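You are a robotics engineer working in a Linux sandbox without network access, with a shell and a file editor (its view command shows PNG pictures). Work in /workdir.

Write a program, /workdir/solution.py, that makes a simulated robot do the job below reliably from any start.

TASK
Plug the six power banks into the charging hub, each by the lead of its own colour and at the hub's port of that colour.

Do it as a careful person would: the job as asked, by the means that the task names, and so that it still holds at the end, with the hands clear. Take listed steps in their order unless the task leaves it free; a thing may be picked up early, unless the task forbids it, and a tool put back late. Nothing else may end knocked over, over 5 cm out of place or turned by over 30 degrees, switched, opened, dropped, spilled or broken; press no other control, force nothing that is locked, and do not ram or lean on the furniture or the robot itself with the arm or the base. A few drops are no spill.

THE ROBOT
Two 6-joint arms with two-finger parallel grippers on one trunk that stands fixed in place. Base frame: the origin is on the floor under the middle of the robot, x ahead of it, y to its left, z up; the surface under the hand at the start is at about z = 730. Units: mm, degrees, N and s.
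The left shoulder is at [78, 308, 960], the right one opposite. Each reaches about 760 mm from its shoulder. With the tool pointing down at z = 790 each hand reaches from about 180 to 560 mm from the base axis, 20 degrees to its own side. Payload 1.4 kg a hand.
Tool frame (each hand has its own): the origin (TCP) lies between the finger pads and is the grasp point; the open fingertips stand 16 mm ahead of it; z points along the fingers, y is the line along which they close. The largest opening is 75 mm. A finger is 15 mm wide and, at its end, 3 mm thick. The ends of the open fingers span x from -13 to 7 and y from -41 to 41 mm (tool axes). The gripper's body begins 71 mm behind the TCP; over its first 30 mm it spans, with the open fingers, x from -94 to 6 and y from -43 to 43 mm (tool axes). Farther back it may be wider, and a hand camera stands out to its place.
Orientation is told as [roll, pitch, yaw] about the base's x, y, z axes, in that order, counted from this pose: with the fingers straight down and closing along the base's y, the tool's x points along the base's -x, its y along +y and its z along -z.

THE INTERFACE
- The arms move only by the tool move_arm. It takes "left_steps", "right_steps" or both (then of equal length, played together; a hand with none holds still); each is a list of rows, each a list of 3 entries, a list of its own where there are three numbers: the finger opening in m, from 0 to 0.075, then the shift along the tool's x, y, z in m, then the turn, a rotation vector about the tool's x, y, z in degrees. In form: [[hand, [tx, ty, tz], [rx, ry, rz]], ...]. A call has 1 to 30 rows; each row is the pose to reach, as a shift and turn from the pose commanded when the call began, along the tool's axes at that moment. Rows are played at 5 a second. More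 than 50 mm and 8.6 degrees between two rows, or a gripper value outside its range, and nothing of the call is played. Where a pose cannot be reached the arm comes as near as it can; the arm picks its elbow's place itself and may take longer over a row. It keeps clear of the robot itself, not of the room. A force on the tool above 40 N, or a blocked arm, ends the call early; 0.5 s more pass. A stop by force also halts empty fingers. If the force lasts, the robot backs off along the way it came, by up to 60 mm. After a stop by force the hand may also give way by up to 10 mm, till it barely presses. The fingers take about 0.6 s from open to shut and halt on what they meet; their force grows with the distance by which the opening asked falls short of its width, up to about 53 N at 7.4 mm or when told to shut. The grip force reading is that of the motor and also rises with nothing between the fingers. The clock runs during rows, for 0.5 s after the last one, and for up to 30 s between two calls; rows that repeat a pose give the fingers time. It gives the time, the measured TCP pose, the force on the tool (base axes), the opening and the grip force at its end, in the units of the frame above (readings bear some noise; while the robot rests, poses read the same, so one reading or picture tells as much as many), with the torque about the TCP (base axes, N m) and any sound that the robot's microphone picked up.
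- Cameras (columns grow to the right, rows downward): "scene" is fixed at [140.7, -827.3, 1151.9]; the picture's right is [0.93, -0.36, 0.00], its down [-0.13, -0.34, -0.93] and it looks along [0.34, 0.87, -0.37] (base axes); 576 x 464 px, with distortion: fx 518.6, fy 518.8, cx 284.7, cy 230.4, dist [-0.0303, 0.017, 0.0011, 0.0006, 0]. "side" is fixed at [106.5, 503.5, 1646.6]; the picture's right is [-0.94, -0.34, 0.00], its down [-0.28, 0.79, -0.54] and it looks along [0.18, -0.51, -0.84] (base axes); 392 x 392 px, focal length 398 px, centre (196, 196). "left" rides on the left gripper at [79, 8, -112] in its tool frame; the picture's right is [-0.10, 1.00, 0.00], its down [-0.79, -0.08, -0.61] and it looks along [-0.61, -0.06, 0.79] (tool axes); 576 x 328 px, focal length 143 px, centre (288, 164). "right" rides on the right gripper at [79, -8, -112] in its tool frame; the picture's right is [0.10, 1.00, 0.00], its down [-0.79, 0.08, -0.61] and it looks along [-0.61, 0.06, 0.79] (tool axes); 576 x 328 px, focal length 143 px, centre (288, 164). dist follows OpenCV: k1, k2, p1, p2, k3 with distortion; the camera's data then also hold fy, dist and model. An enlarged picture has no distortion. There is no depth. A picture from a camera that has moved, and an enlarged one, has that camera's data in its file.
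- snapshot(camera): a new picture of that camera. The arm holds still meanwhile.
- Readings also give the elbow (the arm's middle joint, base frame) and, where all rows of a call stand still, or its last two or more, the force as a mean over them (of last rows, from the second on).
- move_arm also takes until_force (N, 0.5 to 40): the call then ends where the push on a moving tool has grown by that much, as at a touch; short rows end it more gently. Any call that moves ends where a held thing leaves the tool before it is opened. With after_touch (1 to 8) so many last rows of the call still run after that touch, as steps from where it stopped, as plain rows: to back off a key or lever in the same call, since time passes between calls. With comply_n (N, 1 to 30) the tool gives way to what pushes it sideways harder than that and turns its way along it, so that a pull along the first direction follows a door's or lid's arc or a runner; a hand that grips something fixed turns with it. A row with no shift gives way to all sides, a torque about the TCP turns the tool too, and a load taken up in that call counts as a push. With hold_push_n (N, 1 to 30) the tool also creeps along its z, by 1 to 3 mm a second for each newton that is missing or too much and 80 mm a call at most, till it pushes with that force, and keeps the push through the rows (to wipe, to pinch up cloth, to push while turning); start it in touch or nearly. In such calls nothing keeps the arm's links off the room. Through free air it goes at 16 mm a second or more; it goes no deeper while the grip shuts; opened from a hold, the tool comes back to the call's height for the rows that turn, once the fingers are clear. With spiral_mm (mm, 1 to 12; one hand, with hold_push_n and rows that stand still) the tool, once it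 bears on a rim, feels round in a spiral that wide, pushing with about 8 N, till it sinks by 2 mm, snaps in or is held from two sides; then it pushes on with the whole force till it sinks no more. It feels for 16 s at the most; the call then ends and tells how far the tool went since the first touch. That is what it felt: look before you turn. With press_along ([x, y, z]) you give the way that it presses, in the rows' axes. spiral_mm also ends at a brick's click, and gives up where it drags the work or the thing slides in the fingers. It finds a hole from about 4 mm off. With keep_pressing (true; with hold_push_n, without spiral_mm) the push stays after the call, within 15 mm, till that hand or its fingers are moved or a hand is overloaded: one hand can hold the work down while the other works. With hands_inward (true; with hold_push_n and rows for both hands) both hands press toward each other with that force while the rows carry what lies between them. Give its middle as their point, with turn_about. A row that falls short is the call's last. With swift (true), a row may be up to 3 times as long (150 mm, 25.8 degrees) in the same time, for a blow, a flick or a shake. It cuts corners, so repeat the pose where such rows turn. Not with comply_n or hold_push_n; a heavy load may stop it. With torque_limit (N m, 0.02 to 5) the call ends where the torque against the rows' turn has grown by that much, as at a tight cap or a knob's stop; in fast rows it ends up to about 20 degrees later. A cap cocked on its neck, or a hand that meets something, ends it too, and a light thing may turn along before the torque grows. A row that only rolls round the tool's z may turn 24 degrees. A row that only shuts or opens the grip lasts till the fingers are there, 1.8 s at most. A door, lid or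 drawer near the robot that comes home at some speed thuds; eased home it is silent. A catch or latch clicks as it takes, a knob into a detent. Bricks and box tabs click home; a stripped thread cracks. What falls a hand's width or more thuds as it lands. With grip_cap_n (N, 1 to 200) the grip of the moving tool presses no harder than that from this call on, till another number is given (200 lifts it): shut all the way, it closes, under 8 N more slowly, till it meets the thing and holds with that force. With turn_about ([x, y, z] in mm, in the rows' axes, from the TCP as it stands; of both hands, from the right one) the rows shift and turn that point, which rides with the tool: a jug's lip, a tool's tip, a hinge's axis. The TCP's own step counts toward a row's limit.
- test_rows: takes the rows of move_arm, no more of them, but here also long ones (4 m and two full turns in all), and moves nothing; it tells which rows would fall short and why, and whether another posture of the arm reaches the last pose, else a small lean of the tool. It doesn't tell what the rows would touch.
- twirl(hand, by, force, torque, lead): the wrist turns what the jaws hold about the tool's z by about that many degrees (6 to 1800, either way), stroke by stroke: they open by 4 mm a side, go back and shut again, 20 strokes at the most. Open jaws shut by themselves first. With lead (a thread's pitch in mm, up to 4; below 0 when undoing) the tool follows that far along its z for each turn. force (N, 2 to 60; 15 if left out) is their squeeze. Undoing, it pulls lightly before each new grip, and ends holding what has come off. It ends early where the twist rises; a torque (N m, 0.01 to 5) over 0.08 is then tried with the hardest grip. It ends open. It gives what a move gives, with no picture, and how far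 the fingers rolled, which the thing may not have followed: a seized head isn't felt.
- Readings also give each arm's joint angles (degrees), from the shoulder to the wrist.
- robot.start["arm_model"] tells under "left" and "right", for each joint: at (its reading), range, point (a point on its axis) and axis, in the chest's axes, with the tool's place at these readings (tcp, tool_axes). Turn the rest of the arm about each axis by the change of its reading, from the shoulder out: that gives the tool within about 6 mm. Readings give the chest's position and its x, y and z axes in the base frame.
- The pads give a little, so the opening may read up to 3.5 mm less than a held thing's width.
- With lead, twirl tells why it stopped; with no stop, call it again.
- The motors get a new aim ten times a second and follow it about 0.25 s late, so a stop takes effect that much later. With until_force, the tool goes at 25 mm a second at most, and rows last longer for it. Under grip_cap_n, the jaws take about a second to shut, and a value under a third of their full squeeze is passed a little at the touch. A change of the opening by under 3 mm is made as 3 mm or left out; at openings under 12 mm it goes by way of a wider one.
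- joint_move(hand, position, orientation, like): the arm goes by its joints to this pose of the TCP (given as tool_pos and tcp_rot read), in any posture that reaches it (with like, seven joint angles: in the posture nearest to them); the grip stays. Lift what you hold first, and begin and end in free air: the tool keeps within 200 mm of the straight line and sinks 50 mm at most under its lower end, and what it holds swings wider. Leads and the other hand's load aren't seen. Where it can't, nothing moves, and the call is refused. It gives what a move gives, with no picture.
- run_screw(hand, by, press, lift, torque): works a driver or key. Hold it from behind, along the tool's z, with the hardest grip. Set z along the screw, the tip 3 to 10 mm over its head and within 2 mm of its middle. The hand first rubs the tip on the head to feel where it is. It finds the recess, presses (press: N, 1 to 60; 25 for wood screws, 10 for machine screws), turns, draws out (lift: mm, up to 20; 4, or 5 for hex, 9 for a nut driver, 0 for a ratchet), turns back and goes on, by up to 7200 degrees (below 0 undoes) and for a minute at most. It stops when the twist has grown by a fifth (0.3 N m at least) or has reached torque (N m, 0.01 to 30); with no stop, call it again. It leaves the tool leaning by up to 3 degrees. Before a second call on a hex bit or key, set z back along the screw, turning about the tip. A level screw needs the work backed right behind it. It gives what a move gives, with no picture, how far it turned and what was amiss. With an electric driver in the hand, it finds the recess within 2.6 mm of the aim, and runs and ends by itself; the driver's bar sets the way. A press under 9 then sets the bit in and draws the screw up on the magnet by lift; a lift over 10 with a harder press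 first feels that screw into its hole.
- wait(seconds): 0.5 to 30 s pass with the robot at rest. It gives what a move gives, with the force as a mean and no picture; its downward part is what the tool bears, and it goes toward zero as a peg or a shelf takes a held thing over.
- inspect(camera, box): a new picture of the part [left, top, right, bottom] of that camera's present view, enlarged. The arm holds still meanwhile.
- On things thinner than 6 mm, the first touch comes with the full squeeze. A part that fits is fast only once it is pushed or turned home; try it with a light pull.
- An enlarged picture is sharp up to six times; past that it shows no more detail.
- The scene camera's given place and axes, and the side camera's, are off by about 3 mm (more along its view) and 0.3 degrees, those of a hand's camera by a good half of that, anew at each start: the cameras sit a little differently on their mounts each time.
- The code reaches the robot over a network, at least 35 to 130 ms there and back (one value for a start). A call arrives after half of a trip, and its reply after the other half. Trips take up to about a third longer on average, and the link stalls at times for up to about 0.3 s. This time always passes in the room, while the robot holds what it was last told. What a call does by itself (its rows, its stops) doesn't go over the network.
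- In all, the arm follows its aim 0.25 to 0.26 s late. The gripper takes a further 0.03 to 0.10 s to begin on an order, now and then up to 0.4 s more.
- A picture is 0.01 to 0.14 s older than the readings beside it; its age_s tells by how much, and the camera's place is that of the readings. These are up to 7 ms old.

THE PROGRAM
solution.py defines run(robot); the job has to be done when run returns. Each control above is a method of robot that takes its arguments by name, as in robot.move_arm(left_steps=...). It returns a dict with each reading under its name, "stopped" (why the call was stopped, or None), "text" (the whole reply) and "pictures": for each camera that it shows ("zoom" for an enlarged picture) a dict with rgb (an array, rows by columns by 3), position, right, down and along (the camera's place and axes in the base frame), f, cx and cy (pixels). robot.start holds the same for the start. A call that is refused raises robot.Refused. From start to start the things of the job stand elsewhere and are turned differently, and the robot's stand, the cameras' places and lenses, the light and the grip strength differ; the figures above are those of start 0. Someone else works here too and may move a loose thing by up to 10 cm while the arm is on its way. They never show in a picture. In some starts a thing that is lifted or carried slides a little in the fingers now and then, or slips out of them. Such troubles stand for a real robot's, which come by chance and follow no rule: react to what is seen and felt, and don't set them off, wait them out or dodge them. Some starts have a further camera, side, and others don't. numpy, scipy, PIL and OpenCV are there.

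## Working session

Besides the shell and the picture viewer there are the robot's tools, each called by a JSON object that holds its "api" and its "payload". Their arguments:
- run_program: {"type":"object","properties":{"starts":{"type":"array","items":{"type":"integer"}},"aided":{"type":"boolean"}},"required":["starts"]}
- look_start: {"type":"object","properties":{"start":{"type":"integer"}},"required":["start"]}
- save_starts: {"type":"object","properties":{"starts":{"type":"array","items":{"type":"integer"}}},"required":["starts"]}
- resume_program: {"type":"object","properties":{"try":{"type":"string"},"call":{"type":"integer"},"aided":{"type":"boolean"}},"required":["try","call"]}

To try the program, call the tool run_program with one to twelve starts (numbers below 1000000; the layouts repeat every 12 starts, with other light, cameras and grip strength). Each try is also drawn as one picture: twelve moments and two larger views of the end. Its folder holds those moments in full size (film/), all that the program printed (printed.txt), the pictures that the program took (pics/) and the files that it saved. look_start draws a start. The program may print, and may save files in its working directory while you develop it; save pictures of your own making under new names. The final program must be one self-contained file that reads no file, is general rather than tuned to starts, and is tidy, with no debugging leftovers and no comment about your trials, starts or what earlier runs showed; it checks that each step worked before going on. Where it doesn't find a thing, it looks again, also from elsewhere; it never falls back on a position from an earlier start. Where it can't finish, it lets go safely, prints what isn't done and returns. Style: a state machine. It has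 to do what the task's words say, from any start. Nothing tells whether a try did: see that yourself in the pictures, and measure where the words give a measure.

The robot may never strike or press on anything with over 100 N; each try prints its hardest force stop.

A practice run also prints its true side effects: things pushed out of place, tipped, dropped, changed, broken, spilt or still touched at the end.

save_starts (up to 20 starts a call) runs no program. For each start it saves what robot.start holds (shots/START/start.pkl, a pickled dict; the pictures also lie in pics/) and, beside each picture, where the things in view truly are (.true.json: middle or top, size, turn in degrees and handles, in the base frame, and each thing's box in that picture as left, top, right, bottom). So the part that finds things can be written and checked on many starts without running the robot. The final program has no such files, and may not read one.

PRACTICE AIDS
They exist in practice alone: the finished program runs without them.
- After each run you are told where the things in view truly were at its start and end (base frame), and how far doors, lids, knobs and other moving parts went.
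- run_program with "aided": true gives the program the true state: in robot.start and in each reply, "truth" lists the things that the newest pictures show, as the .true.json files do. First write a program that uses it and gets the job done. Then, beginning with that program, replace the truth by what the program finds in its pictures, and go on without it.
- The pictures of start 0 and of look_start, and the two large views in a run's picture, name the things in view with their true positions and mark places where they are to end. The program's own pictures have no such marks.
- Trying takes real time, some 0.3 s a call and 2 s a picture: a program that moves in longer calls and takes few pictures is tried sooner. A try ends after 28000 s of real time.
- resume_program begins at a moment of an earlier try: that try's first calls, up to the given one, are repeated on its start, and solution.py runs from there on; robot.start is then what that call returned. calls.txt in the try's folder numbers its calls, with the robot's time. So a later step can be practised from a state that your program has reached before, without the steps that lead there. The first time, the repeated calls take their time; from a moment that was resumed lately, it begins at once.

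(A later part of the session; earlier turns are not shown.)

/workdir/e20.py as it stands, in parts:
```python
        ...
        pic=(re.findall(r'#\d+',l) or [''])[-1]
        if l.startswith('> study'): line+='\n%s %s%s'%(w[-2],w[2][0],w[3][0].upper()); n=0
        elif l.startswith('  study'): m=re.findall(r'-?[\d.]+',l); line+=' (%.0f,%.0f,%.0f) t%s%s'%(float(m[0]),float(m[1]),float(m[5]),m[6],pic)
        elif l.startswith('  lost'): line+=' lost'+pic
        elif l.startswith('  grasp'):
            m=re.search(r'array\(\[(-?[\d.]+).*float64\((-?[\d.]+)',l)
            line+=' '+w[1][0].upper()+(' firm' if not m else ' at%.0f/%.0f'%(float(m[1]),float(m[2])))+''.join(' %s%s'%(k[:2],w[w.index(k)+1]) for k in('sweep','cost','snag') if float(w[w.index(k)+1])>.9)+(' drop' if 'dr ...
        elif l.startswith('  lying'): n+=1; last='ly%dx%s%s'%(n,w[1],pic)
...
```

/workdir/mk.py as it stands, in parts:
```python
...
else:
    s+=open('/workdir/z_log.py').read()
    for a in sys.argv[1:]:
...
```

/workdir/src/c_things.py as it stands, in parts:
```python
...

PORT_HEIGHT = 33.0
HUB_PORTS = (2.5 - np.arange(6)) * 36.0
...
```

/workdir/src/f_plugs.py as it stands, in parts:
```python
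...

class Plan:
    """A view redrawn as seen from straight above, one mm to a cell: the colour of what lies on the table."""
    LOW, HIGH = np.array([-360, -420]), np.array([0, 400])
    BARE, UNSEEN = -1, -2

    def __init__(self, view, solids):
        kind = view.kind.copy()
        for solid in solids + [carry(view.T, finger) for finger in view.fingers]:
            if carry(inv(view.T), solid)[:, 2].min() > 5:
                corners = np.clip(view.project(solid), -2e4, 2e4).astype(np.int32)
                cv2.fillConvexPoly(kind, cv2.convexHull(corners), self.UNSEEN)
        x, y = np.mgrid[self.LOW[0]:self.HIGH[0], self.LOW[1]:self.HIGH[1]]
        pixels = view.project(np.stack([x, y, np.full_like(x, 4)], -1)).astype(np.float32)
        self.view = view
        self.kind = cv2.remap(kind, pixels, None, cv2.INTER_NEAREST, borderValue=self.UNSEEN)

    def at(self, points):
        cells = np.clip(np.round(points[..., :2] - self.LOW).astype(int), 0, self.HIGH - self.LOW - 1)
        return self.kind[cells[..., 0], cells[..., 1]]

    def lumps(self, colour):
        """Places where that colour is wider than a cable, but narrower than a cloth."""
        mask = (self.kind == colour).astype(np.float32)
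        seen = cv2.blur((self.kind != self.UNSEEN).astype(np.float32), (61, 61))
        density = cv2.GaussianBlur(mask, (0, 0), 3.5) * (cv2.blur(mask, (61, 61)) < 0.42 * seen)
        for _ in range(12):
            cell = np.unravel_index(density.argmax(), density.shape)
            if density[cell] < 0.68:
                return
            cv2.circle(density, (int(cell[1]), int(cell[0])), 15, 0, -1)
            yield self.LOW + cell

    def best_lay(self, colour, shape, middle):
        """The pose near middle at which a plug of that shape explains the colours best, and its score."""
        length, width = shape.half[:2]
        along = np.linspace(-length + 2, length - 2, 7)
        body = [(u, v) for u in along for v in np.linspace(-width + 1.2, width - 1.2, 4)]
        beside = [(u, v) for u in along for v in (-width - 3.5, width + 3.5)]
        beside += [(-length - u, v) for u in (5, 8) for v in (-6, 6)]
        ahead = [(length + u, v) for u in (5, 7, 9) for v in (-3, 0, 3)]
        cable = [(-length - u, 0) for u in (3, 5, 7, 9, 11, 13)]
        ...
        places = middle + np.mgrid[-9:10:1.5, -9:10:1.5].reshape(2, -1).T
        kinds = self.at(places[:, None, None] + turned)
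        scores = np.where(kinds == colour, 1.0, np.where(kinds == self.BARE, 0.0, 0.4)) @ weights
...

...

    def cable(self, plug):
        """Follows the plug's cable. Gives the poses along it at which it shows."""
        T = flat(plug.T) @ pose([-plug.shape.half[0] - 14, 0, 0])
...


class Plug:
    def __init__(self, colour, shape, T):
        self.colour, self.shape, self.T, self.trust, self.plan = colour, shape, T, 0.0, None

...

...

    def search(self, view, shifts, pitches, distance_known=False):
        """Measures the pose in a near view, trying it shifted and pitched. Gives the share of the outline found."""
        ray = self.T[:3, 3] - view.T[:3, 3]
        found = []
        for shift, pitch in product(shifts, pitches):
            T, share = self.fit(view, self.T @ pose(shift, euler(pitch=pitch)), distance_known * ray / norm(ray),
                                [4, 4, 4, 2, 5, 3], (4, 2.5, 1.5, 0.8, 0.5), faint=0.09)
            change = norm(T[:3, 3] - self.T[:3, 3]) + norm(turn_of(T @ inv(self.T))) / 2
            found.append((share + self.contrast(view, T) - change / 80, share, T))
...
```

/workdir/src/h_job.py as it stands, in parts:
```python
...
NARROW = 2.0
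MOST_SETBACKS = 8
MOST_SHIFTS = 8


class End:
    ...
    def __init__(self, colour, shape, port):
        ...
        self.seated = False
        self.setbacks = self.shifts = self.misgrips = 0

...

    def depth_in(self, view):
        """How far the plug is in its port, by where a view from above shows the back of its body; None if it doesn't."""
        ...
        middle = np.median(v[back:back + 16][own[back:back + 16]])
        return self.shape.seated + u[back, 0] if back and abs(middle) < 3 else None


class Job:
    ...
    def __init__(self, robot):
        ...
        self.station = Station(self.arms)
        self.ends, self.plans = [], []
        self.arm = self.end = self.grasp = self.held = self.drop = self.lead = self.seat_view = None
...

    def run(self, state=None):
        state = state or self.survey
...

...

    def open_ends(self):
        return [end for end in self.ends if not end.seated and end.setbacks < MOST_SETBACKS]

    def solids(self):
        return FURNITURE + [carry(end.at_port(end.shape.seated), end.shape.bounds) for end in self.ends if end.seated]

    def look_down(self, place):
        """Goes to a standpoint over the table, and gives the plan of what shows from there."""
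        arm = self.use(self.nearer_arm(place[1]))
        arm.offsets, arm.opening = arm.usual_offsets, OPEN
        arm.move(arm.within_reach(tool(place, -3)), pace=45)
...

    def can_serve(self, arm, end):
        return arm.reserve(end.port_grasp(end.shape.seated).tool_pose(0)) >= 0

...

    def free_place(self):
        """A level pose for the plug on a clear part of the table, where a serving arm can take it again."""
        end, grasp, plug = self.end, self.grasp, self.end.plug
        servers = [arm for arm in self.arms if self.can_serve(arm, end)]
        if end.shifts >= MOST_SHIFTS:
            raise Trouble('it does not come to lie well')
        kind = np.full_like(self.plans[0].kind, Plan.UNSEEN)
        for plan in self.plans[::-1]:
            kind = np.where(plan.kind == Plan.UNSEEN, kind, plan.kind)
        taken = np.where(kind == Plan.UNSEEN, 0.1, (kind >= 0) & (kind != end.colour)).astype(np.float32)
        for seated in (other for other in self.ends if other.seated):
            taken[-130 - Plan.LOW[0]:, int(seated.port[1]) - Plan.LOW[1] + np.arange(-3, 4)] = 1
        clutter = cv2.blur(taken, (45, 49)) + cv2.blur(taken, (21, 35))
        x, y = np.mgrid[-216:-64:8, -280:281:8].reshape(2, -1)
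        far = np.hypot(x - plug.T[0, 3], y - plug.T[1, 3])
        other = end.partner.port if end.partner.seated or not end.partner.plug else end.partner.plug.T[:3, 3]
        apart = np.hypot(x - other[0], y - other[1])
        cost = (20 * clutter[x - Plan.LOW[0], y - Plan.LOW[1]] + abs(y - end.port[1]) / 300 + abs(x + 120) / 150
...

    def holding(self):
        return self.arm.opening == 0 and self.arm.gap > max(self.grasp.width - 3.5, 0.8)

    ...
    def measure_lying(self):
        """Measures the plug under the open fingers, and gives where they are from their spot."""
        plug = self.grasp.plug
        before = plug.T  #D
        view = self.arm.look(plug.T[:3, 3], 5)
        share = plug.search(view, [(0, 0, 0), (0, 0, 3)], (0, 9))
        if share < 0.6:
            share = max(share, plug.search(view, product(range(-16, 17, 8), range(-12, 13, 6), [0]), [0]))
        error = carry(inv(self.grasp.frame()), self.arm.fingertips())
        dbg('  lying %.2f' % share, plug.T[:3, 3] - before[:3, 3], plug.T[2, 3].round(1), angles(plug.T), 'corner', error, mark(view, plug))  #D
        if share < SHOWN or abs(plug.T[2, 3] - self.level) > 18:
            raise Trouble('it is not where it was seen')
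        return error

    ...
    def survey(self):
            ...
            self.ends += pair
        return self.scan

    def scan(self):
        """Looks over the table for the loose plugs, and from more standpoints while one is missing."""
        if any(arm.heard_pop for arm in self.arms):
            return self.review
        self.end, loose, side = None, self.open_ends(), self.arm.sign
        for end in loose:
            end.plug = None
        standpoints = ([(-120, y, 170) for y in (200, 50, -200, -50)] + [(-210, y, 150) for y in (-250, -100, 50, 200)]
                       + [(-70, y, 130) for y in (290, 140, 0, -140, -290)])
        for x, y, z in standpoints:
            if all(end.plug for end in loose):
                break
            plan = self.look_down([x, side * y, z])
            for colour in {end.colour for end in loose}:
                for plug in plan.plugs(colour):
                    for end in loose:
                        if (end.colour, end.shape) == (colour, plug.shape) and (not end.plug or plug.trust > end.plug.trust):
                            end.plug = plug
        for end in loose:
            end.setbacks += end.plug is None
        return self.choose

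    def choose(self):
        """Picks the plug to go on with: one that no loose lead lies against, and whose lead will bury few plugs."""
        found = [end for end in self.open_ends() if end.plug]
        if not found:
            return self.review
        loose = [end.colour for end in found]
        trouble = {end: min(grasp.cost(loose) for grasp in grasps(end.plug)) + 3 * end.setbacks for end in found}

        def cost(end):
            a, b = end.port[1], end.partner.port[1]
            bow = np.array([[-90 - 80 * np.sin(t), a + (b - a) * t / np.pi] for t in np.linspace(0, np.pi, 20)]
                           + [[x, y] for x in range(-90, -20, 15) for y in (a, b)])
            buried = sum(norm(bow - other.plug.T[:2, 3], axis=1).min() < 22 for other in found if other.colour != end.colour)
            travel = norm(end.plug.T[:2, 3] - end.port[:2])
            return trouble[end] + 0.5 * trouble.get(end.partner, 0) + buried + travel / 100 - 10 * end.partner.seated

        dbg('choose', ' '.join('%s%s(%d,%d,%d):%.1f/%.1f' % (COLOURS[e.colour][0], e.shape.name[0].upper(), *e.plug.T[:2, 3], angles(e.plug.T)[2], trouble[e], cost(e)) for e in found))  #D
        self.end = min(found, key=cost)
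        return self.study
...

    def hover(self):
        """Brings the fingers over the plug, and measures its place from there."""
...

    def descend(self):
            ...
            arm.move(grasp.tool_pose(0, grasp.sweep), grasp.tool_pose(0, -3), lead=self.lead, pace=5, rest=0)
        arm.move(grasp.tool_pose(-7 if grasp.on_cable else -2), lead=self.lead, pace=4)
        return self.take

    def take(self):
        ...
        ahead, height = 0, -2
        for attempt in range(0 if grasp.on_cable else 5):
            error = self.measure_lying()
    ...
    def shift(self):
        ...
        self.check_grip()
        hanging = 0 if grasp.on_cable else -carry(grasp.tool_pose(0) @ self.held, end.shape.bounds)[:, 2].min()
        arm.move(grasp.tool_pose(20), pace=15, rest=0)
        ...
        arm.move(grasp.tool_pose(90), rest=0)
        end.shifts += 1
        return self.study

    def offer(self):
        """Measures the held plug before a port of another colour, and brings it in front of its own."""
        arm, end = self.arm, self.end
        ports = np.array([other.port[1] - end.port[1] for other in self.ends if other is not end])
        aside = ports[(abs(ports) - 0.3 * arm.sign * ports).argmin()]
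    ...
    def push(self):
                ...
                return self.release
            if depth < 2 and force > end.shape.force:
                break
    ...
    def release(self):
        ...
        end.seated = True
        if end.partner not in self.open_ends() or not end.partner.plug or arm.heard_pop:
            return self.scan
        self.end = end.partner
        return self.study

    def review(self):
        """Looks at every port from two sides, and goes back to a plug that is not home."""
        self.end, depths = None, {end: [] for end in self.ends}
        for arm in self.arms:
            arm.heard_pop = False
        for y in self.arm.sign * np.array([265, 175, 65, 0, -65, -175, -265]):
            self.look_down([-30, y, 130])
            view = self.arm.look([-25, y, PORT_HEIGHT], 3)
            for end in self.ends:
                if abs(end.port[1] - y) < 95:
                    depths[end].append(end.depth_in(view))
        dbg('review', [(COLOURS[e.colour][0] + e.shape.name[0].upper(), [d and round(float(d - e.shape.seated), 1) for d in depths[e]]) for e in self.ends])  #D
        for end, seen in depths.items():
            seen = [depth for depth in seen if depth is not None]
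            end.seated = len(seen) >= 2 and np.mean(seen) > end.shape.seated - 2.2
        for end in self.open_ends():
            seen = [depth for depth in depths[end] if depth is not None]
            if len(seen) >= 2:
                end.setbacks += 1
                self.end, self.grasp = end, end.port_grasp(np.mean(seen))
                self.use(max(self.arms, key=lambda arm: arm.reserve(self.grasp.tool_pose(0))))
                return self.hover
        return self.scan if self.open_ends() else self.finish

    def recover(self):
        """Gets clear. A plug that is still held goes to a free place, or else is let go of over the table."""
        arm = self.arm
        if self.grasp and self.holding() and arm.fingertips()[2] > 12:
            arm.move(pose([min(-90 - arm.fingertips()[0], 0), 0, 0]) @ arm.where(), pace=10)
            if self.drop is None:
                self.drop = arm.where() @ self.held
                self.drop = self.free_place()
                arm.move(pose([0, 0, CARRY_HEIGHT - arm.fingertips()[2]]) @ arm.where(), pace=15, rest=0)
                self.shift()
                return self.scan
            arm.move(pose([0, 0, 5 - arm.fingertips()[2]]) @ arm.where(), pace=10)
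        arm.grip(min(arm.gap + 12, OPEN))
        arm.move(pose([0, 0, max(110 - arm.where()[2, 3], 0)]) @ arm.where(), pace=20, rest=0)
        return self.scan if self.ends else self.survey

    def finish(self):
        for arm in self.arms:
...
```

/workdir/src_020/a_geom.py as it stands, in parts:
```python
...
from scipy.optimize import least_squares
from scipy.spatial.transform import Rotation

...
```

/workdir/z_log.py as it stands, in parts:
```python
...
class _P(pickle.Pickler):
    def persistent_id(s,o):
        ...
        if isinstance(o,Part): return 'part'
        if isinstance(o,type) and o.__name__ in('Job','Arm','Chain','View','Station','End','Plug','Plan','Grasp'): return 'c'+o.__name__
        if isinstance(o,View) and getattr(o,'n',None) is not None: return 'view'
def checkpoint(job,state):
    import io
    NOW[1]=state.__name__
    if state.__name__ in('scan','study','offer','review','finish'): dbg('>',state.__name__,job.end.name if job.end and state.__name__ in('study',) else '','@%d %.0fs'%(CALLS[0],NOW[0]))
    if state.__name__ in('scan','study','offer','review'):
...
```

View /workdir/v/m.png

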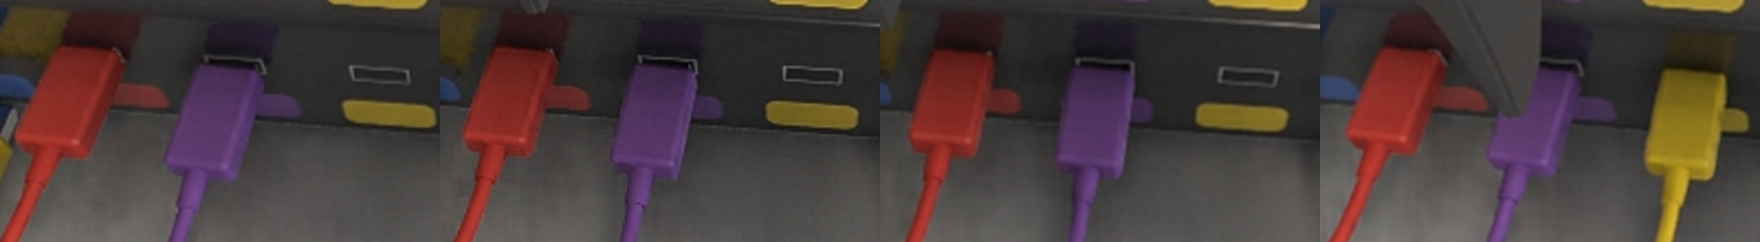

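```bash
cd /workdir && cp -r src src_023
python - <<'E'
import re
p='/workdir/src/f_plugs.py'; s=open(p).read()
a=s.index('class Plan:'); b=s.index('    def best_lay')
s=s[:a]+'''class Plan:
    """The table as seen from straight above, one mm to a cell: the colour of what lies on it.

    What the view hides is filled in from an earlier plan. plugged are the colours of leads with an end in a port.
    """
    LOW, HIGH = np.array([-400, -420]), np.array([0, 400])
    BARE, UNSEEN = -1, -2

    def __init__(self, view, solids, plugged=(), earlier=None):
        kind = view.kind.copy()
        for solid in solids + [carry(view.T, finger) for finger in view.fingers]:
            if carry(inv(view.T), solid)[:, 2].min() > 5:
                corners = np.clip(view.project(solid), -2e4, 2e4).astype(np.int32)
                cv2.fillConvexPoly(kind, cv2.convexHull(corners), self.UNSEEN)
        x, y = np.mgrid[self.LOW[0]:self.HIGH[0], self.LOW[1]:self.HIGH[1]]
        pixels = view.project(np.stack([x, y, np.full_like(x, 4)], -1)).astype(np.float32)
        self.view = view
        self.kind = self.seen = cv2.remap(kind, pixels, None, cv2.INTER_NEAREST, borderValue=self.UNSEEN)
        if earlier:
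            self.kind = np.where(self.seen == self.UNSEEN, earlier.kind, self.seen)
        self.plugged = np.isin(self.kind, plugged)
        self.raised = self.plugged * np.interp(x, [-110, -60], [0, 1]).astype(np.float32)

    def at(self, points, layer=None):
        cells = np.clip(np.round(points[..., :2] - self.LOW).astype(int), 0, self.HIGH - self.LOW - 1)
        return (self.kind if layer is None else layer)[cells[..., 0], cells[..., 1]]

    def crowding(self, colour):
        """For each cell, how much the other leads would be in the way of taking a plug of that colour there."""
        others = (self.kind != colour) * (0.5 * (self.kind >= 0) + 0.5 * self.plugged + self.raised)
        others = np.where(self.kind == self.UNSEEN, 0.08, others)
        return 20 * (cv2.blur(others, (45, 49)) + cv2.blur(others, (21, 35)))

    def lumps(self, colour):
        """Places where that colour is wider than a cable, but narrower than a cloth."""
        mask = (self.seen == colour).astype(np.float32)
        seen = cv2.blur((self.seen != self.UNSEEN).astype(np.float32), (61, 61))
        density = cv2.GaussianBlur(mask, (0, 0), 3.5) * (cv2.blur(mask, (61, 61)) < 0.42 * seen)
        for _ in range(12):
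            cell = np.unravel_index(density.argmax(), density.shape)
            if density[cell] < 0.68:
                return
            cv2.circle(density, (int(cell[1]), int(cell[0])), 15, 0, -1)
            yield self.LOW + cell

    def strands(self, colour):
        """Level poses along the cable of that colour, where it runs singly and straight."""
        own = np.argwhere(self.kind == colour) + self.LOW
        found = []
        for near in KDTree(own).query_ball_point(own[np.unique(own // 7, axis=0, return_index=True)[1]], 11):
            if 45 < len(near) < 135:
                (thin, long), axes = np.linalg.eigh(np.cov(own[near].T))
                if thin < 3.4 and long > 26:
                    yaw = wrap(np.degrees(np.arctan2(axes[1, 1], axes[0, 1])), 180)
                    found.append(pose([*own[near].mean(0), 0], euler(yaw=yaw)))
        return found

'''+s[b:]
s=s.replace("kinds = self.at(places[:, None, None] + turned)","kinds = self.at(places[:, None, None] + turned, self.seen)")
a=s.index('\n    def cable(self, plug)'); b=s.index('\n\nclass Plug')
s=s[:a]+s[b:]
s=s.replace('''    def search(self, view, shifts, pitches, distance_known=False):
        """Measures the pose in a near view, trying it shifted and pitched. Gives the share of the outline found."""''','''    def search(self, view, shifts, pitches, rolls=(0,), distance_known=False):
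        """Measures the pose in a near view, trying it shifted and turned. Gives the share of the outline found."""''')
s=s.replace('''        for shift, pitch in product(shifts, pitches):
            T, share = self.fit(view, self.T @ pose(shift, euler(pitch=pitch)), distance_known''','''        for shift, pitch, roll in product(shifts, pitches, rolls):
            T, share = self.fit(view, self.T @ pose(shift, euler(roll, pitch)), distance_known''')
s=s.replace("norm(turn_of(T @ inv(self.T))) / 2","norm(turn_of(inv(self.T) @ T) * [0.2, 1, 1]) / 2")
open(p,'w').write(s)
p='/workdir/src/a_geom.py'; s=open(p).read()
s=s.replace("from scipy.spatial.transform","from scipy.spatial import KDTree\nfrom scipy.spatial.transform"); open(p,'w').write(s)
E
cat > src/g_grasp.py <<'E'


# ---------------------------------------------------------------- ways to take hold

def flat(T):
    """That pose, laid level on the table."""
    return pose([*T[:2, 3], 0], euler(yaw=angles(T)[2]))


def cells(T, along, across, step=1.0):
    """The cells of a rectangle in a level frame: their own two coordinates, and their places."""
    u, v = np.mgrid[along[0]:along[1] + step / 2:step, across[0]:across[1] + step / 2:step]
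    return u, v, carry(T, np.stack([u, v, 0 * u], -1))


def clutter(plan, frame, opening, own):
    """How much fingers that come down at this frame would meet cables. own tells the places that are to be gripped."""
    half = opening / 2
    u, v, places = cells(frame, (-14, 30), (-half - 10, half + 10))
    under = np.interp(abs(v), [half, half + 4.5, half + 5], [1, 0.1, 0]) * np.interp(u, [-4, -3, 8, 16, 17], [0, 1, 1, 0.3, 0])
    return (~own(places) * ((plan.at(places) >= 0) * under / 10 + plan.at(places, plan.raised) / 16)).sum()


def astray(places):
    """How far these places lie outside the part of the table where a plug is easy to take."""
    return norm(places[..., :2] - np.clip(places[..., :2], [-290, -275], [-75, 275]), axis=-1)


class Grasp:
    """A way to take a plug. Its spot is where the fingertips shut, in the level frame of the plug.

    They come down sweep mm ahead of it and go back from there, which shoves other cables off the plug.
    Only a firm grasp, on the back of the body, is good for plugging in. The others serve to shift the plug.
    """

    def __init__(self, plug, spot=None, play=14.0, sweep=0.0):
        self.plug, self.sweep = plug, sweep
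        self.firm = spot is None
        self.spot = pose([5 - plug.shape.half[0], 0, 0]) if self.firm else spot
        self.width = 2 * plug.shape.half[1]
        self.opening = self.width + play

    def frame(self, T=None):
        """The spot, at the level of the plug's underside, for the plug as it lies or at the pose T."""
        T = self.plug.T if T is None else T
        level = carry(T, self.spot[:3, 3])[2] - abs(T[2, 1:3]) @ self.plug.shape.half[1:]
        return pose(level * UP) @ flat(T) @ self.spot

    def tool_pose(self, height, ahead=0.0, T=None):
        pitch = np.clip(angles(self.plug.T if T is None else T)[1], -4, 16)
        return self.frame(T) @ tool([ahead, 0, height], 30 - self.firm * pitch) @ pose(-CORNER)

    def own(self, places):
        """Which of these places show the plug, or its cable right behind it."""
        plug, (u, v, _) = self.plug, np.moveaxis(carry(inv(flat(self.plug.T)), places), -1, 0)
        return (plug.plan.at(places) == plug.colour) & (u < plug.shape.half[0] + 4) & (abs(v) < plug.shape.half[1] + 3)

    def snag(self):
        """How far the plug must be drawn back to come out from under other cables."""
        tip, half = self.plug.shape.tip[0], self.plug.shape.half[1]
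        u, _, places = cells(flat(self.plug.T), (self.spot[0, 3] + self.sweep + 4, tip + 12), (-half - 2, half + 2))
        crossing = u[(self.plug.plan.at(places) >= 0) & ~self.own(places)]
        return tip + 15 - crossing.min() if len(crossing) > 8 else 0.0

    def shove(self):
        """How far the fingers would shove a lead that is plugged in."""
        plan, back = self.plug.plan, self.snag() + 5
        u, _, places = cells(self.frame(), (-back, self.sweep), (-self.opening / 2, self.opening / 2))
        met = u[plan.at(places, plan.plugged) & ~self.own(places)]
        return np.median(met) + back if len(met) > 20 else 0.0

    def cost(self):
        met = clutter(self.plug.plan, self.frame() @ pose([self.sweep, 0, 0]), self.opening, self.own)
        return met + 3 * (not self.firm) + self.sweep / 25 + self.shove() / 14 + (14 - self.opening + self.width) / 12


def grasps(plug):
    """The ways to take a plug that lies on the table."""
    length, about = plug.shape.half[0], euler(yaw=180)
    return ([Grasp(plug, play=play, sweep=sweep) for play in (14, 9) for sweep in range(0, 41, 5)]
            + [Grasp(plug, pose([along, 0, 0], about), play) for play in (14, 9) for along in (length - 6, 9 - length)])


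class Tug:
    """A way to draw a plug into the open by its cable: the level pose where that is pinched, and the way it is pulled."""
    OPENING, HEIGHT = 18.0, 12.0

    def __init__(self, spot, way, cost):
        self.spot, self.way, self.cost = spot, way, cost

    def tool_pose(self, height, share=0.0):
        return pose(share * self.way) @ self.spot @ tool([0, 0, height], 10) @ pose(-CORNER)


def tugs(plan, colour, source, anchor):
    """The tugs that move the end of a lead that lies at source, best first. anchor is the port that holds its other end.

    No tug takes the fingers across a lead that is plugged in, and none draws its own lead tight.
    """
    own = (plan.kind == colour).astype(np.uint8)
    beside, crowding = cv2.dilate(own, np.ones((13, 13))), plan.crowding(colour)
    fence = cv2.dilate(plan.plugged * (1 - own), np.ones((19, 19)))
    ways = np.array([euler(yaw=heading) @ [length, 0, 0] for heading in range(0, 360, 15) for length in range(40, 141, 20)])
    found = []
    for spot in plan.strands(colour):
        place = spot[:3, 3]
        goals, leg = place + ways, norm(place - source)
        gain = norm(goals - source, axis=1) - leg
        landings = source + np.outer(np.minimum(gain, leg), place - source) / max(leg, 1)
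        on_leg = plan.at(np.linspace(source, place, 30), beside).mean()
        good = (gain > 25) & (leg > 30) & (goals[:, 0] < -60) & (astray(goals) < 75)
        good &= ~plan.at(np.linspace(place, goals, 25), fence).any(0)
        if anchor is not None:
            sure = on_leg > 0.85 and plan.at(np.linspace(anchor, place, 30), beside).mean() < 0.7
            good &= norm(goals - anchor, axis=1) < max(norm(place - anchor) + 12, sure * (LEAD_LENGTH - leg - 60))
        met = clutter(plan, spot, Tug.OPENING, lambda at: (plan.at(at) == colour) & (abs(carry(inv(spot), at)[..., 1]) < 5))
        askew = 1 - abs(ways @ spot[:3, 0]) / norm(ways, axis=1)
        costs = (plan.at(landings, crowding) + astray(landings) / 6 + astray(goals) / 60 + norm(ways, axis=1) / 100 + 4 * askew
                 + met + (1 - on_leg) * (2 if anchor is None else 6) + 3 * (leg < 60))
        found += [Tug(spot, way, cost) for way, cost in zip(ways[good], costs[good])]
    return sorted(found, key=lambda tug: tug.cost)
E
sed -i 's/^PORT_HEIGHT = 33.0/PORT_HEIGHT = 33.0\nLEAD_LENGTH = 440.0/' src/c_things.py
cat > e21.py <<'E'
# e21.py RUN:idx[,idx]:colour:x,y[:anchor_y] ... offline tug choice
from dev import *
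ims=[];C={}
for a in sys.argv[1:]:
    r,ii,c,xy,pl,*an=a.split(':'); c='roygbp'.index(c)
    if r not in C: C={r:logof(r)}
    plan=None
    for i in ii.split(','): plan=Plan(view_of(C[r][int(i)]),FURNITURE,['roygbp'.index(k) for k in pl],plan)
    src=np.array([*map(float,xy.split(',')),0]); t=time.time()
    T=tugs(plan,c,src,np.array([0,float(an[0]),0]) if an else None)
    im=cv2.resize(PAL[plan.kind],None,fx=1,fy=1); P=lambda p:(int(p[1]-Plan.LOW[1]),int(p[0]-Plan.LOW[0]))
    for s in plan.strands(c): cv2.circle(im,P(s[:3,3]),1,(0,0,0),-1)
    cv2.circle(im,P(src),9,(255,255,255),1)
    if T: cv2.arrowedLine(im,P(T[0].spot[:3,3]),P(T[0].spot[:3,3]+T[0].way),(255,255,255),2)
    print(a,len(T),'%.1fs'%(time.time()-t),T and (T[0].spot[:2,3],T[0].way,T[0].cost))
    ims.append(im[::-1,::-1][:,80:-80].copy())
sheet(ims,2)
E
python - <<'E'
from dev import *
for r,lo,hi in (('023_start3',140,148),('023_start3',190,198),('023_start2',138,147)):
    L=logof(r); print(r,[(i,L[i]['tag'][:3],L[i]['T'][:2,3].round().astype(int).tolist()) for i in range(lo,hi)])
E
```

```text
023_start3 [(140, 'off', [-185, -63]), (141, 'off', [-158, -19]), (142, 'ali', [-153, -25]), (143, 'pus', [-148, -26]), (144, 'sca', [-188, -203]), (145, 'sca', [-195, -84]), (146, 'sca', [-192, 210]), (147, 'stu', [-117, -221])]
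023_start3 [(190, 'ali', [-150, -226]), (191, 'pus', [-146, -227]), (192, 'sca', [-162, -209]), (193, 'sca', [-169, -129]), (194, 'sca', [-192, 211]), (195, 'sca', [-192, 63]), (196, 'stu', [-113, -260]), (197, 'stu', [-109, -259])]
023_start2 [(138, 'ali', [-155, 19]), (139, 'ali', [-154, 18]), (140, 'ali', [-153, 18]), (141, 'ali', [-153, 18]), (142, 'pus', [-147, 20]), (143, 'sca', [-186, 205]), (144, 'sca', [-198, 121]), (145, 'sca', [-192, -206]), (146, 'stu', [-126, -46])]
```

```bash
cd /workdir && python e21.py 023_start3:144,145,147:g:-19,-204:brpy 023_start3:192,193,197:g:-28,-238:brpyo 023_start2:143,144,146:y:-28,48:pbor 023_start3:84:y:-32,-54:bry:-54
```

```text
023_start3:144,145,147:g:-19,-204:brpy 872 0.0s (array([ -79.68, -183.18]), array([-30.  ,  51.96,   0.  ]), np.float64(2.672464441144201))
023_start3:192,193,197:g:-28,-238:brpyo 272 0.0s (array([-153.19, -168.52]), array([-121.24,   70.  ,    0.  ]), np.float64(2.514118663227473))
023_start2:143,144,146:y:-28,48:pbor 3123 0.1s (array([-165.23,   -8.55]), array([-103.92,  -60.  ,    0.  ]), np.float64(1.200019337200885))
023_start3:84:y:-32,-54:bry:-54 1 0.0s (array([-101.04,  -79.76]), array([ 40.  , -69.28,   0.  ]), np.float64(12.304666802280979))
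```

View /workdir/v/m.png

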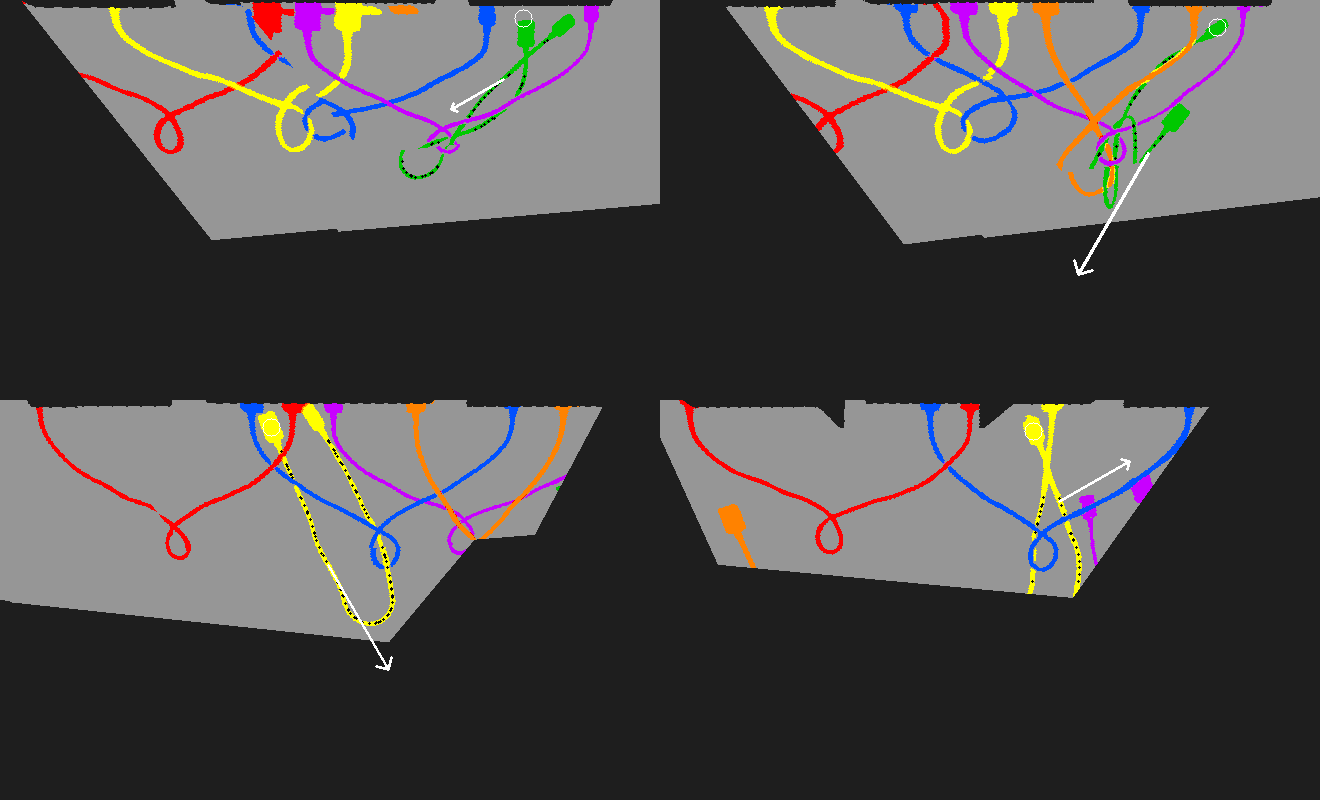

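```bash
cd /workdir && python - <<'E'
p='/workdir/src/g_grasp.py'; s=open(p).read()
a=s.index("    ways = np.array([euler(yaw=heading)")
s=s[:a]+'''    crossings = norm(np.argwhere(own * fence) + Plan.LOW - source[:2], axis=1)
    ways = np.array([euler(yaw=heading) @ [length, 0, 0] for heading in range(0, 360, 15) for length in range(40, 141, 20)])
    found = []
    for spot in plan.strands(colour):
        place = spot[:3, 3]
        goals, leg = place + ways, norm(place - source)
        gain = norm(goals - source, axis=1) - leg
        landings = source + np.outer(np.minimum(gain, leg), place - source) / max(leg, 1)
        on_leg = plan.at(np.linspace(source, place, 30), beside).mean()
        good = (gain > 25) & (leg > 30) & (goals[:, 0] < -60) & (astray(goals) < 75)
        good &= ~plan.at(np.linspace(place, goals, 25), fence).any(0)
        if anchor is None:
            doubt = 1 - on_leg + min((crossings > leg).sum() / 60, 3) - leg / 150
        else:
            doubt = 6 * (1 - on_leg)
            sure = on_leg > 0.85 and plan.at(np.linspace(anchor, place, 30), beside).mean() < 0.7
            good &= norm(goals - anchor, axis=1) < max(norm(place - anchor) + 12, sure * (LEAD_LENGTH - leg - 60))
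        met = clutter(plan, spot, Tug.OPENING, lambda at: (plan.at(at) == colour) & (abs(carry(inv(spot), at)[..., 1]) < 5))
        costs = (plan.at(landings, crowding) / 2 + astray(landings) / 6 + astray(goals) / 60 + norm(ways, axis=1) / 100
                 - 4 * gain / norm(ways, axis=1) + met + doubt + 3 * (leg < 60))
        found += [Tug(spot, way, cost) for way, cost in zip(ways[good], costs[good])]
    return sorted(found, key=lambda tug: tug.cost)
'''
open(p,'w').write(s)

p='/workdir/src/h_job.py'; s=open(p).read()
def sub(a,b,new):
    global s
    i=s.index(a); j=s.index(b,i); s=s[:i]+new+s[j:]
def rep(a,b):
    global s
    assert s.count(a)==1,(a,s.count(a)); s=s.replace(a,b)
rep("MOST_SETBACKS = 8\nMOST_SHIFTS = 8\n","MOST_SETBACKS = 10\nAWKWARD = 5.0  # the cost of a grasp above which the plug is first tugged into the open\n")
rep("self.setbacks = self.shifts = self.misgrips = 0","self.setbacks = self.moves = self.misgrips = self.repeats = 0")
rep('''    def depth_in(self, view):''','''    def course(self):
        """Places that the cable is likely to lie on once the plug is in its port."""
        a, b = self.port[1], self.partner.port[1]
        return np.array([[-15 - 130 * np.sin(t), a + (b - a) * (1 - np.cos(t)) / 2] for t in np.linspace(0, np.pi / 2, 15)])

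    def would_bury(self, other):
        return bool(other.plug) and norm(self.course() - other.plug.T[:2, 3], axis=1).min() < 30

    def depth_in(self, view):''')
rep("return self.shape.seated + u[back, 0] if back","return self.shape.seated + u[back, 0] - 1.2 if back")
sub("        self.ends, self.plans = [], []","    def run(self",'''        self.ends = []
        self.arm = self.end = self.plan = self.grasp = self.tug = self.held = self.drop = self.lead = self.seat_view = None
        self.setbacks = self.tries = self.level = 0
        self.reviewed = True

''')
sub("    def open_ends(self):","    def solids",'''    def open_ends(self):
        return [end for end in self.ends if not end.seated and end.setbacks + end.moves / 2 < MOST_SETBACKS]

    def next_ends(self):
        """The open ends of the lead that has been begun, or else all of them."""
        ends = self.open_ends()
        return ([end for end in ends if self.end in (end, end.partner)]
                or [end for end in ends if end.partner.seated and end.setbacks < 4] or ends)

''')
sub("    def look_down(self, place):","    def can_serve",'''    def chart(self, view):
        self.plan = Plan(view, self.solids(), [end.colour for end in self.ends if end.seated], self.plan)
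        return self.plan

    def look_down(self, place, tilt=-3):
        """Goes to a standpoint over the table, and gives the plan with what shows from there."""
        arm = self.use(self.nearer_arm(place[1]))
        arm.offsets, arm.opening = arm.usual_offsets, OPEN
        arm.move(arm.within_reach(tool(place, tilt)), pace=45)
        view = arm.look(carry(arm.where(), [0, 0, place[2]]) * [1, 1, 0] - [5, 0, 0], 2)
        arm.register(view, self.station.parts)
        return self.chart(view)

''')
sub("    def free_place(self):","    def holding",'''    def free_place(self):
        """A level pose for the plug on a clear part of the table, where a serving arm can take it again."""
        end, grasp, plug = self.end, self.grasp, self.end.plug
        servers = [arm for arm in self.arms if self.can_serve(arm, end)]
        places = np.mgrid[-216:-64:8, -280:281:8].reshape(2, -1).T
        other = end.partner.port if end.partner.seated or not end.partner.plug else end.partner.plug.T[:3, 3]
        apart = norm(places - other[:2], axis=1)
        cost = (self.plan.at(places, self.plan.crowding(end.colour)) + abs(places - [-120, end.port[1]]) @ [1 / 150, 1 / 300]
                + np.maximum(apart - 260, 0) / 20 + 3 * (apart < 40) + 3 * (norm(places - plug.T[:2, 3], axis=1) < 30))
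        for share in (0, 0.3, 0.6):
            for x, y in places[np.argsort(cost)[:600:3]]:
                place = pose([x, y, plug.shape.half[2]], euler(yaw=share * angles(plug.T)[2]))
                if self.can_take(self.arm, grasp, place) and (share or any(self.can_take(arm, Grasp(plug), place) for arm in servers)):
                    return place
        return pose(plug.shape.half * UP) @ flat(plug.T)

''')
sub("        share = plug.search(view, [(0, 0, 0), (0, 0, 3)]","        error = carry(inv(self.grasp.frame())",'''        share = plug.search(view, [(0, 0, 0), (0, 0, 3)], (0, 9))
        if share < 0.72:
            plug.T = expected
            share = plug.search(view, [(0, 0, 0), (0, 0, 3)], (0, 9), (-45, 0, 45, 90))
        if share < 0.6:
            plug.T = expected
            share = plug.search(view, product(range(-16, 17, 8), range(-12, 13, 6), [0]), [0])
''')
rep("        plug = self.grasp.plug\n        before = plug.T  #D\n","        plug = self.grasp.plug\n        expected = plug.T\n")
rep("plug.T[:3, 3] - before[:3, 3]","plug.T[:3, 3] - expected[:3, 3]")
sub("    def scan(self):","    def hover(self):",'''    def scan(self):
        """Looks over the table for the plugs that come next, and from more standpoints while none of their leads is whole."""
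        if any(arm.heard_pop for arm in self.arms):
            return self.review
        sought, side = self.next_ends(), self.arm.sign
        standpoints = [(min(end.plug.T[0, 3] + 30, -60), end.plug.T[1, 3], 170) for end in sought if end.plug and len(sought) < 3][:1]
        standpoints += [(x, side * y, z) for x, z, ys in ((-120, 170, (200, 50, -50, -200)), (-210, 150, (-250, -100, 50, 200)),
                                                         (-70, 130, (290, 140, 0, -140, -290))) for y in ys]
        for end in sought:
            end.plug = None
        for count, place in enumerate(standpoints):
            if (any if count > 4 else all)(end.plug and (end.partner.plug or end.partner not in sought) for end in sought):
                break
            plan = self.look_down(place)
            for colour in {end.colour for end in sought}:
                for plug in plan.plugs(colour):
                    for end in sought:
                        if (end.colour, end.shape) == (colour, plug.shape) and (not end.plug or plug.trust > end.plug.trust):
                            end.plug = plug
        return self.choose

    def choose(self):
        """Picks the lead that lies freest and will bury the fewest plugs, and the end of it that goes first.

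        An end that is hard to get at goes first, while the lead can still be tugged freely. Otherwise the large plug
        does, as the hub bears a pull better than a bank, unless its cable would bury the small one.
        """
        sought = self.next_ends()
        if not sought:
            return self.finish if self.reviewed else self.review
        trouble = {end: min(grasp.cost() for grasp in grasps(end.plug)) if end.plug else 4 * AWKWARD for end in sought}

        def cost(end):
            others = [other for other in sought if other.colour != end.colour]
            travel = norm(end.plug.T[:2, 3] - end.port[:2]) / 200 if end.plug else 0
            return trouble[end] / 2 + 2 * end.setbacks + travel + sum(map(end.would_bury, others))

        dbg('choose', ' '.join('%s%s(%s):%.1f/%.1f' % (COLOURS[e.colour][0], e.shape.name[0].upper(), '%d,%d,%d' % (*e.plug.T[:2, 3], angles(e.plug.T)[2]) if e.plug else '-', trouble[e], cost(e)) for e in sought))  #D
        pair = min(([each for each in (end, end.partner) if each in sought] for end in sought), key=lambda pair: sum(map(cost, pair)))
        self.end = max(pair, key=lambda end: (max(trouble[end], AWKWARD), end.partner.seated or not end.would_bury(end.partner),
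                                              end.shape is LARGE))
        return self.study if self.end.plug else self.trace if self.reviewed else self.review

    def study(self):
        """Looks closely at the plug, and settles which arm takes it, how, and where to."""
        end = self.end
        x, y = end.plug.T[:2, 3]
        self.look_down([min(x + 50, -30), y, 130])
        view = self.arm.look(end.plug.T[:3, 3] - 25 * end.plug.T[:3, 0], 3.5)
        near = [plug for plug in self.chart(view).plugs(end.colour) if plug.shape is end.shape]
        self.grasp = None
        if not near:
            dbg('  lost', mark(view, end.plug))  #D
            end.misgrips += 1
            if end.misgrips > 1:
                return self.trace
            raise Trouble('it is not where it was seen')
        end.plug = near[0]
        dbg('  study', end.plug.T[:3, 3], angles(end.plug.T), '%.2f' % end.plug.trust, mark(view, end.plug))  #D
        arms = sorted(self.arms, key=lambda arm: (not self.can_serve(arm, end), arm is not self.arm))
        chance = np.random.default_rng(self.setbacks)
        costs = {grasp: grasp.cost() + end.misgrips * (1.5 + chance.random()) for grasp in grasps(end.plug)}
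        for grasp, arm in product(sorted(costs, key=costs.get), arms):
            if costs[grasp] < AWKWARD + end.moves + 2 * end.partner.seated and self.can_take(arm, grasp):
                self.grasp = grasp
                self.use(arm)
                self.drop = None if grasp.firm and self.can_serve(arm, end) else self.free_place()
                dbg('  grasp', arm.side, 'firm' if grasp.firm else (grasp.spot[:2, 3], angles(grasp.spot)[2].round()), 'play %d sweep %d cost %.1f first %.1f snag %d shove %d' % (grasp.opening - grasp.width + .1, grasp.sweep, grasp.cost(), min(costs.values()), grasp.snag(), grasp.shove()), '' if self.drop is None else 'drop %s %d' % (self.drop[:2, 3], angles(self.drop)[2]))  #D
                return self.hover
        dbg('  awkward %.1f' % min(costs.values()))  #D
        return self.trace

    def trace(self):
        """Looks at the whole lead of a plug that is hidden or hard to get at, and settles how to tug it into the open."""
        end, other, self.plan, self.grasp = self.end, self.end.partner, None, None
        end.moves += 1
        for y in [end.plug.T[1, 3]] if end.plug else self.arm.sign * np.array([170, -170]):
            self.look_down([-90, y, 170])
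            self.look_down([-200, y, 170], -15)
        anchor = other.port * [1, 1, 0] if other.seated else None
        taken = anchor if other.seated else other.plug.T[:3, 3] if other.plug else np.full(3, np.inf)
        sources = [flat(end.plug.T)[:3, 3]] if end.plug else [
            spot[:3, 3] for spot in self.plan.strands(end.colour) if abs(spot[1, 3] - taken[1]) > 15 or norm(spot[:3, 3] - taken) > 90]
        if not sources:
            raise Trouble('its lead does not show')
        source = max(sources, key=lambda place: astray(place) + place[0] / 4)
        ways = tugs(self.plan, end.colour, source, anchor)
        chance = np.random.default_rng(self.setbacks)
        for tug in sorted(ways[:600], key=lambda tug: tug.cost + 3 * end.setbacks * chance.random()):
            for arm in sorted(self.arms, key=lambda arm: arm is not self.nearer_arm(tug.spot[1, 3])):
                poses = [tug.tool_pose(height, share) for height in (0, 70) for share in (0, 1)]
                if all(arm.reserve(T) >= 0 and arm.room(T, tug.OPENING, self.solids()) > 3 for T in poses):
                    self.tug = tug
                    self.use(arm)
                    dbg('  tug', arm.side, source[:2], tug.spot[:2, 3], tug.way[:2], 'cost %.1f best %.1f' % (tug.cost, ways[0].cost), '#%d' % self.plan.view.n)  #D
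                    return self.pinch
        raise Trouble('no hand can get at it')

    def pinch(self):
        """Finds the cable from just above, and pinches it."""
        arm, tug = self.arm, self.tug
        arm.offsets, arm.opening = arm.usual_offsets, tug.OPENING
        arm.move(tug.tool_pose(90), tug.tool_pose(45))
        self.lead = 0.8 * (arm.joints(tug.tool_pose(45)) - arm.q)
        strands = Plan(arm.look(tug.spot[:3, 3], 3), self.solids()).strands(self.end.colour)
        off = [carry(inv(strand), tug.spot[:3, 3]) for strand in strands]
        if not any(norm(each) < 18 for each in off):
            raise Trouble('its cable is not where it was seen')
        nearest = np.argmin(norm(off, axis=1))
        tug.spot = pose(carry(strands[nearest], off[nearest] * [1, 0, 0]), tug.spot[:3, :3])
        arm.move(tug.tool_pose(20), lead=self.lead, pace=10)
        self.lead = self.lead + 0.7 * (arm.joints(tug.tool_pose(20)) - arm.q)
        arm.move(tug.tool_pose(-6), lead=self.lead, pace=6)
        arm.grip(0)
        dbg('  pinch', arm.gap, off[nearest], carry(inv(tug.spot), arm.fingertips()))  #D
        if not 0.6 < arm.gap < 4.6:
            raise Trouble(f'the fingers shut to {arm.gap:.0f} mm on its cable')
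        return self.pull

    def pull(self):
        """Pulls the cable along the table, and lets go of it."""
        arm, tug = self.arm, self.tug
        arm.move(tug.tool_pose(tug.HEIGHT, 0.1), tug.tool_pose(tug.HEIGHT, 1), tug.tool_pose(3, 1), lead=self.lead, pace=10)
        slipped = arm.gap < 0.6
        arm.grip(tug.OPENING)
        arm.move(tug.tool_pose(90, 1), pace=25, rest=0)
        if slipped:
            raise Trouble('its cable slipped out of the fingers')
        self.end.misgrips = 0
        return self.scan

''')
rep("arm.move(grasp.tool_pose(-7 if grasp.on_cable else -2), lead","arm.move(grasp.tool_pose(-2), lead")
rep("range(0 if grasp.on_cable else 5)","range(5)")
rep("hanging = 0 if grasp.on_cable else -carry","hanging = -carry")
rep("        end.shifts += 1\n        return self.study","        end.moves += 1\n        return self.scan")
rep('''        arm, end = self.arm, self.end
        for force in''','''        arm, end, self.reviewed = self.arm, self.end, False
        for force in''')
rep("            if depth < 2 and force > end.shape.force:","            if depth < 1.5:")
rep('''        if end.partner not in self.open_ends() or not end.partner.plug or arm.heard_pop:
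            return self.scan
        self.end = end.partner
        return self.study
''','''        return self.scan
''')
sub("    def review(self):","    def finish",'''    def review(self):
        """Looks at every port, till its plug has shown twice, and goes back to a plug that is not home."""
        self.end, self.reviewed, depths = None, True, {end: [] for end in self.ends}
        for arm in self.arms:
            arm.heard_pop = False
        for end in sorted(self.ends, key=lambda end: -self.arm.sign * end.port[1]):
            for aside in (-15, 15, 0) if end.seated else (0,):
                if len(depths[end]) < 2:
                    y = end.port[1] + aside
                    self.look_down([-30, y, 130])
                    view = self.arm.look([-25, y, PORT_HEIGHT], 3)
                    for other in self.ends:
                        if abs(other.port[1] - y) < 95 and (depth := other.depth_in(view)) is not None:
                            depths[other].append(depth)
        dbg('review', ' '.join(COLOURS[e.colour][0] + e.shape.name[0].upper() + str(np.array(depths[e]) - e.shape.seated) for e in self.ends))  #D
        for end, seen in depths.items():
            end.seated = bool(seen) and np.median(seen) > end.shape.seated - 1.8 - 0.7 * end.repeats
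        for end in self.open_ends():
            if depths[end]:
                end.repeats += 1
                end.moves += 1
                self.end, self.grasp, self.reviewed = end, end.port_grasp(np.median(depths[end])), False
                self.use(max(self.arms, key=lambda arm: arm.reserve(self.grasp.tool_pose(0))))
                return self.hover
        return self.scan

    def recover(self):
        """Gets clear. A plug that was on its way to its port is laid on a free place; any other is let go of."""
        arm = self.arm
        if self.grasp and self.holding() and arm.fingertips()[2] > 12:
            back = pose([min(-90 - arm.fingertips()[0], 0), 0, 0]) @ arm.where()
            if self.drop is None and self.end.plug:
                self.drop = self.free_place()
                arm.move(back, pose([0, 0, CARRY_HEIGHT - arm.fingertips()[2]]) @ back, pace=10, rest=0)
                return self.shift
            arm.move(back, pose([0, 0, 5 - arm.fingertips()[2]]) @ back, pace=10)
        self.end = self.grasp = None
        arm.grip(min(arm.gap + 12, OPEN))
        arm.move(pose([0, 0, max(110 - arm.where()[2, 3], 0)]) @ arm.where(), pace=20, rest=0)
        return self.scan if self.ends else self.survey

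''')
open(p,'w').write(s)
p='/workdir/z_log.py'; s=open(p).read()
s=s.replace("in('scan','study','offer','review','finish')","in('scan','study','trace','offer','review','finish')").replace("in('study',)","in('study','trace')").replace("in('scan','study','offer','review'):","in('scan','study','trace','offer','review'):").replace("'Plan','Grasp')","'Plan','Grasp','Tug')")
s=s.replace("        if isinstance(o,View) and getattr(o,'n',None) is not None: return 'view'","        if isinstance(o,View) and getattr(o,'n',None) is not None: return 'view'\n        if isinstance(o,Plan) and o is not s.keep[0] and o is not s.keep[1]: return 'view'")
s=s.replace("_P(b).dump(","P=_P(b); P.keep=(job.plan,job.end and job.end.plug and job.end.plug.plan); P.dump(")
open(p,'w').write(s)
p='/workdir/e20.py'; s=open(p).read()
s=s.replace("        elif l.startswith('  lost')","""        elif l.startswith('> trace'): line+='\\n%s %s%s trace'%(w[-2],w[2][0],w[3][0].upper())
        elif l.startswith('  awk'): line+=' awk'+w[1]
        elif l.startswith('  tug'): m=re.findall(r'-?[\\d.]+',l); line+=' %s src(%.0f,%.0f) at(%.0f,%.0f) by(%.0f,%.0f) c%.1f'%(w[1][0].upper(),*map(float,m[:7]))+pic
        elif l.startswith('  pinch'): line+=' p'+w[1]
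        elif l.startswith('  lost')""").replace("('sweep','cost','snag')","('sweep','cost','snag','shove')").replace("line+='\\n'+l.replace(\"'\",'').replace('None','-').replace(' ','')","line+='\\n'+l")
open(p,'w').write(s)
E
python e21.py 023_start3:144,145,147:g:-19,-204:brpy 023_start3:192,193,197:g:-28,-238:brpyo 023_start2:143,144,146:y:-28,48:pbor; python mk.py max=1100 && python -m pyflakes solution.py 2>&1 | head
python - <<'E'
from dev import *
a=Arm(Fake(0),'right'); a.station=pose([530,-100,730])
for y in (-250,-100,50,200):
    print(y,[(x,[int(a.reserve(Tug(pose([x,y,0],euler(yaw=w)),np.zeros(3),0).tool_pose(0))) for w in (-80,0,80)]) for x in (-365,-330,-290,-200)], int(a.reserve(tool([-200,y,170],-15))))
E
```

```text
023_start3:144,145,147:g:-19,-204:brpy 872 0.0s (array([-172.08, -112.49]), array([-69.28,  40.  ,   0.  ]), np.float64(-3.2962401342960206))
023_start3:192,193,197:g:-28,-238:brpyo 272 0.0s (array([-145.92, -174.33]), array([-121.24,   70.  ,    0.  ]), np.float64(0.03436363639999751))
023_start2:143,144,146:y:-28,48:pbor 3123 0.1s (array([-209.75,  -28.26]), array([-84.85, -84.85,   0.  ]), np.float64(-3.788985318844481))
python3.13: No module named pyflakes
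-250 [(-365, [-3, -3, -4]), (-330, [3, 4, 2]), (-290, [12, 12, 11]), (-200, [33, 34, 23])] 6
-100 [(-365, [-7, 2, 3]), (-330, [0, 9, 9]), (-290, [5, 17, 16]), (-200, [13, 37, 36])] 5
50 [(-365, [-107, 32, 33]), (-330, [-82, 36, 37]), (-290, [-56, 42, 42]), (-200, [-10, 54, 54])] -1
200 [(-365, [-144, 37, 49]), (-330, [-126, 41, 47]), (-290, [-106, 39, 44]), (-200, [-67, 29, 28])] -33
```

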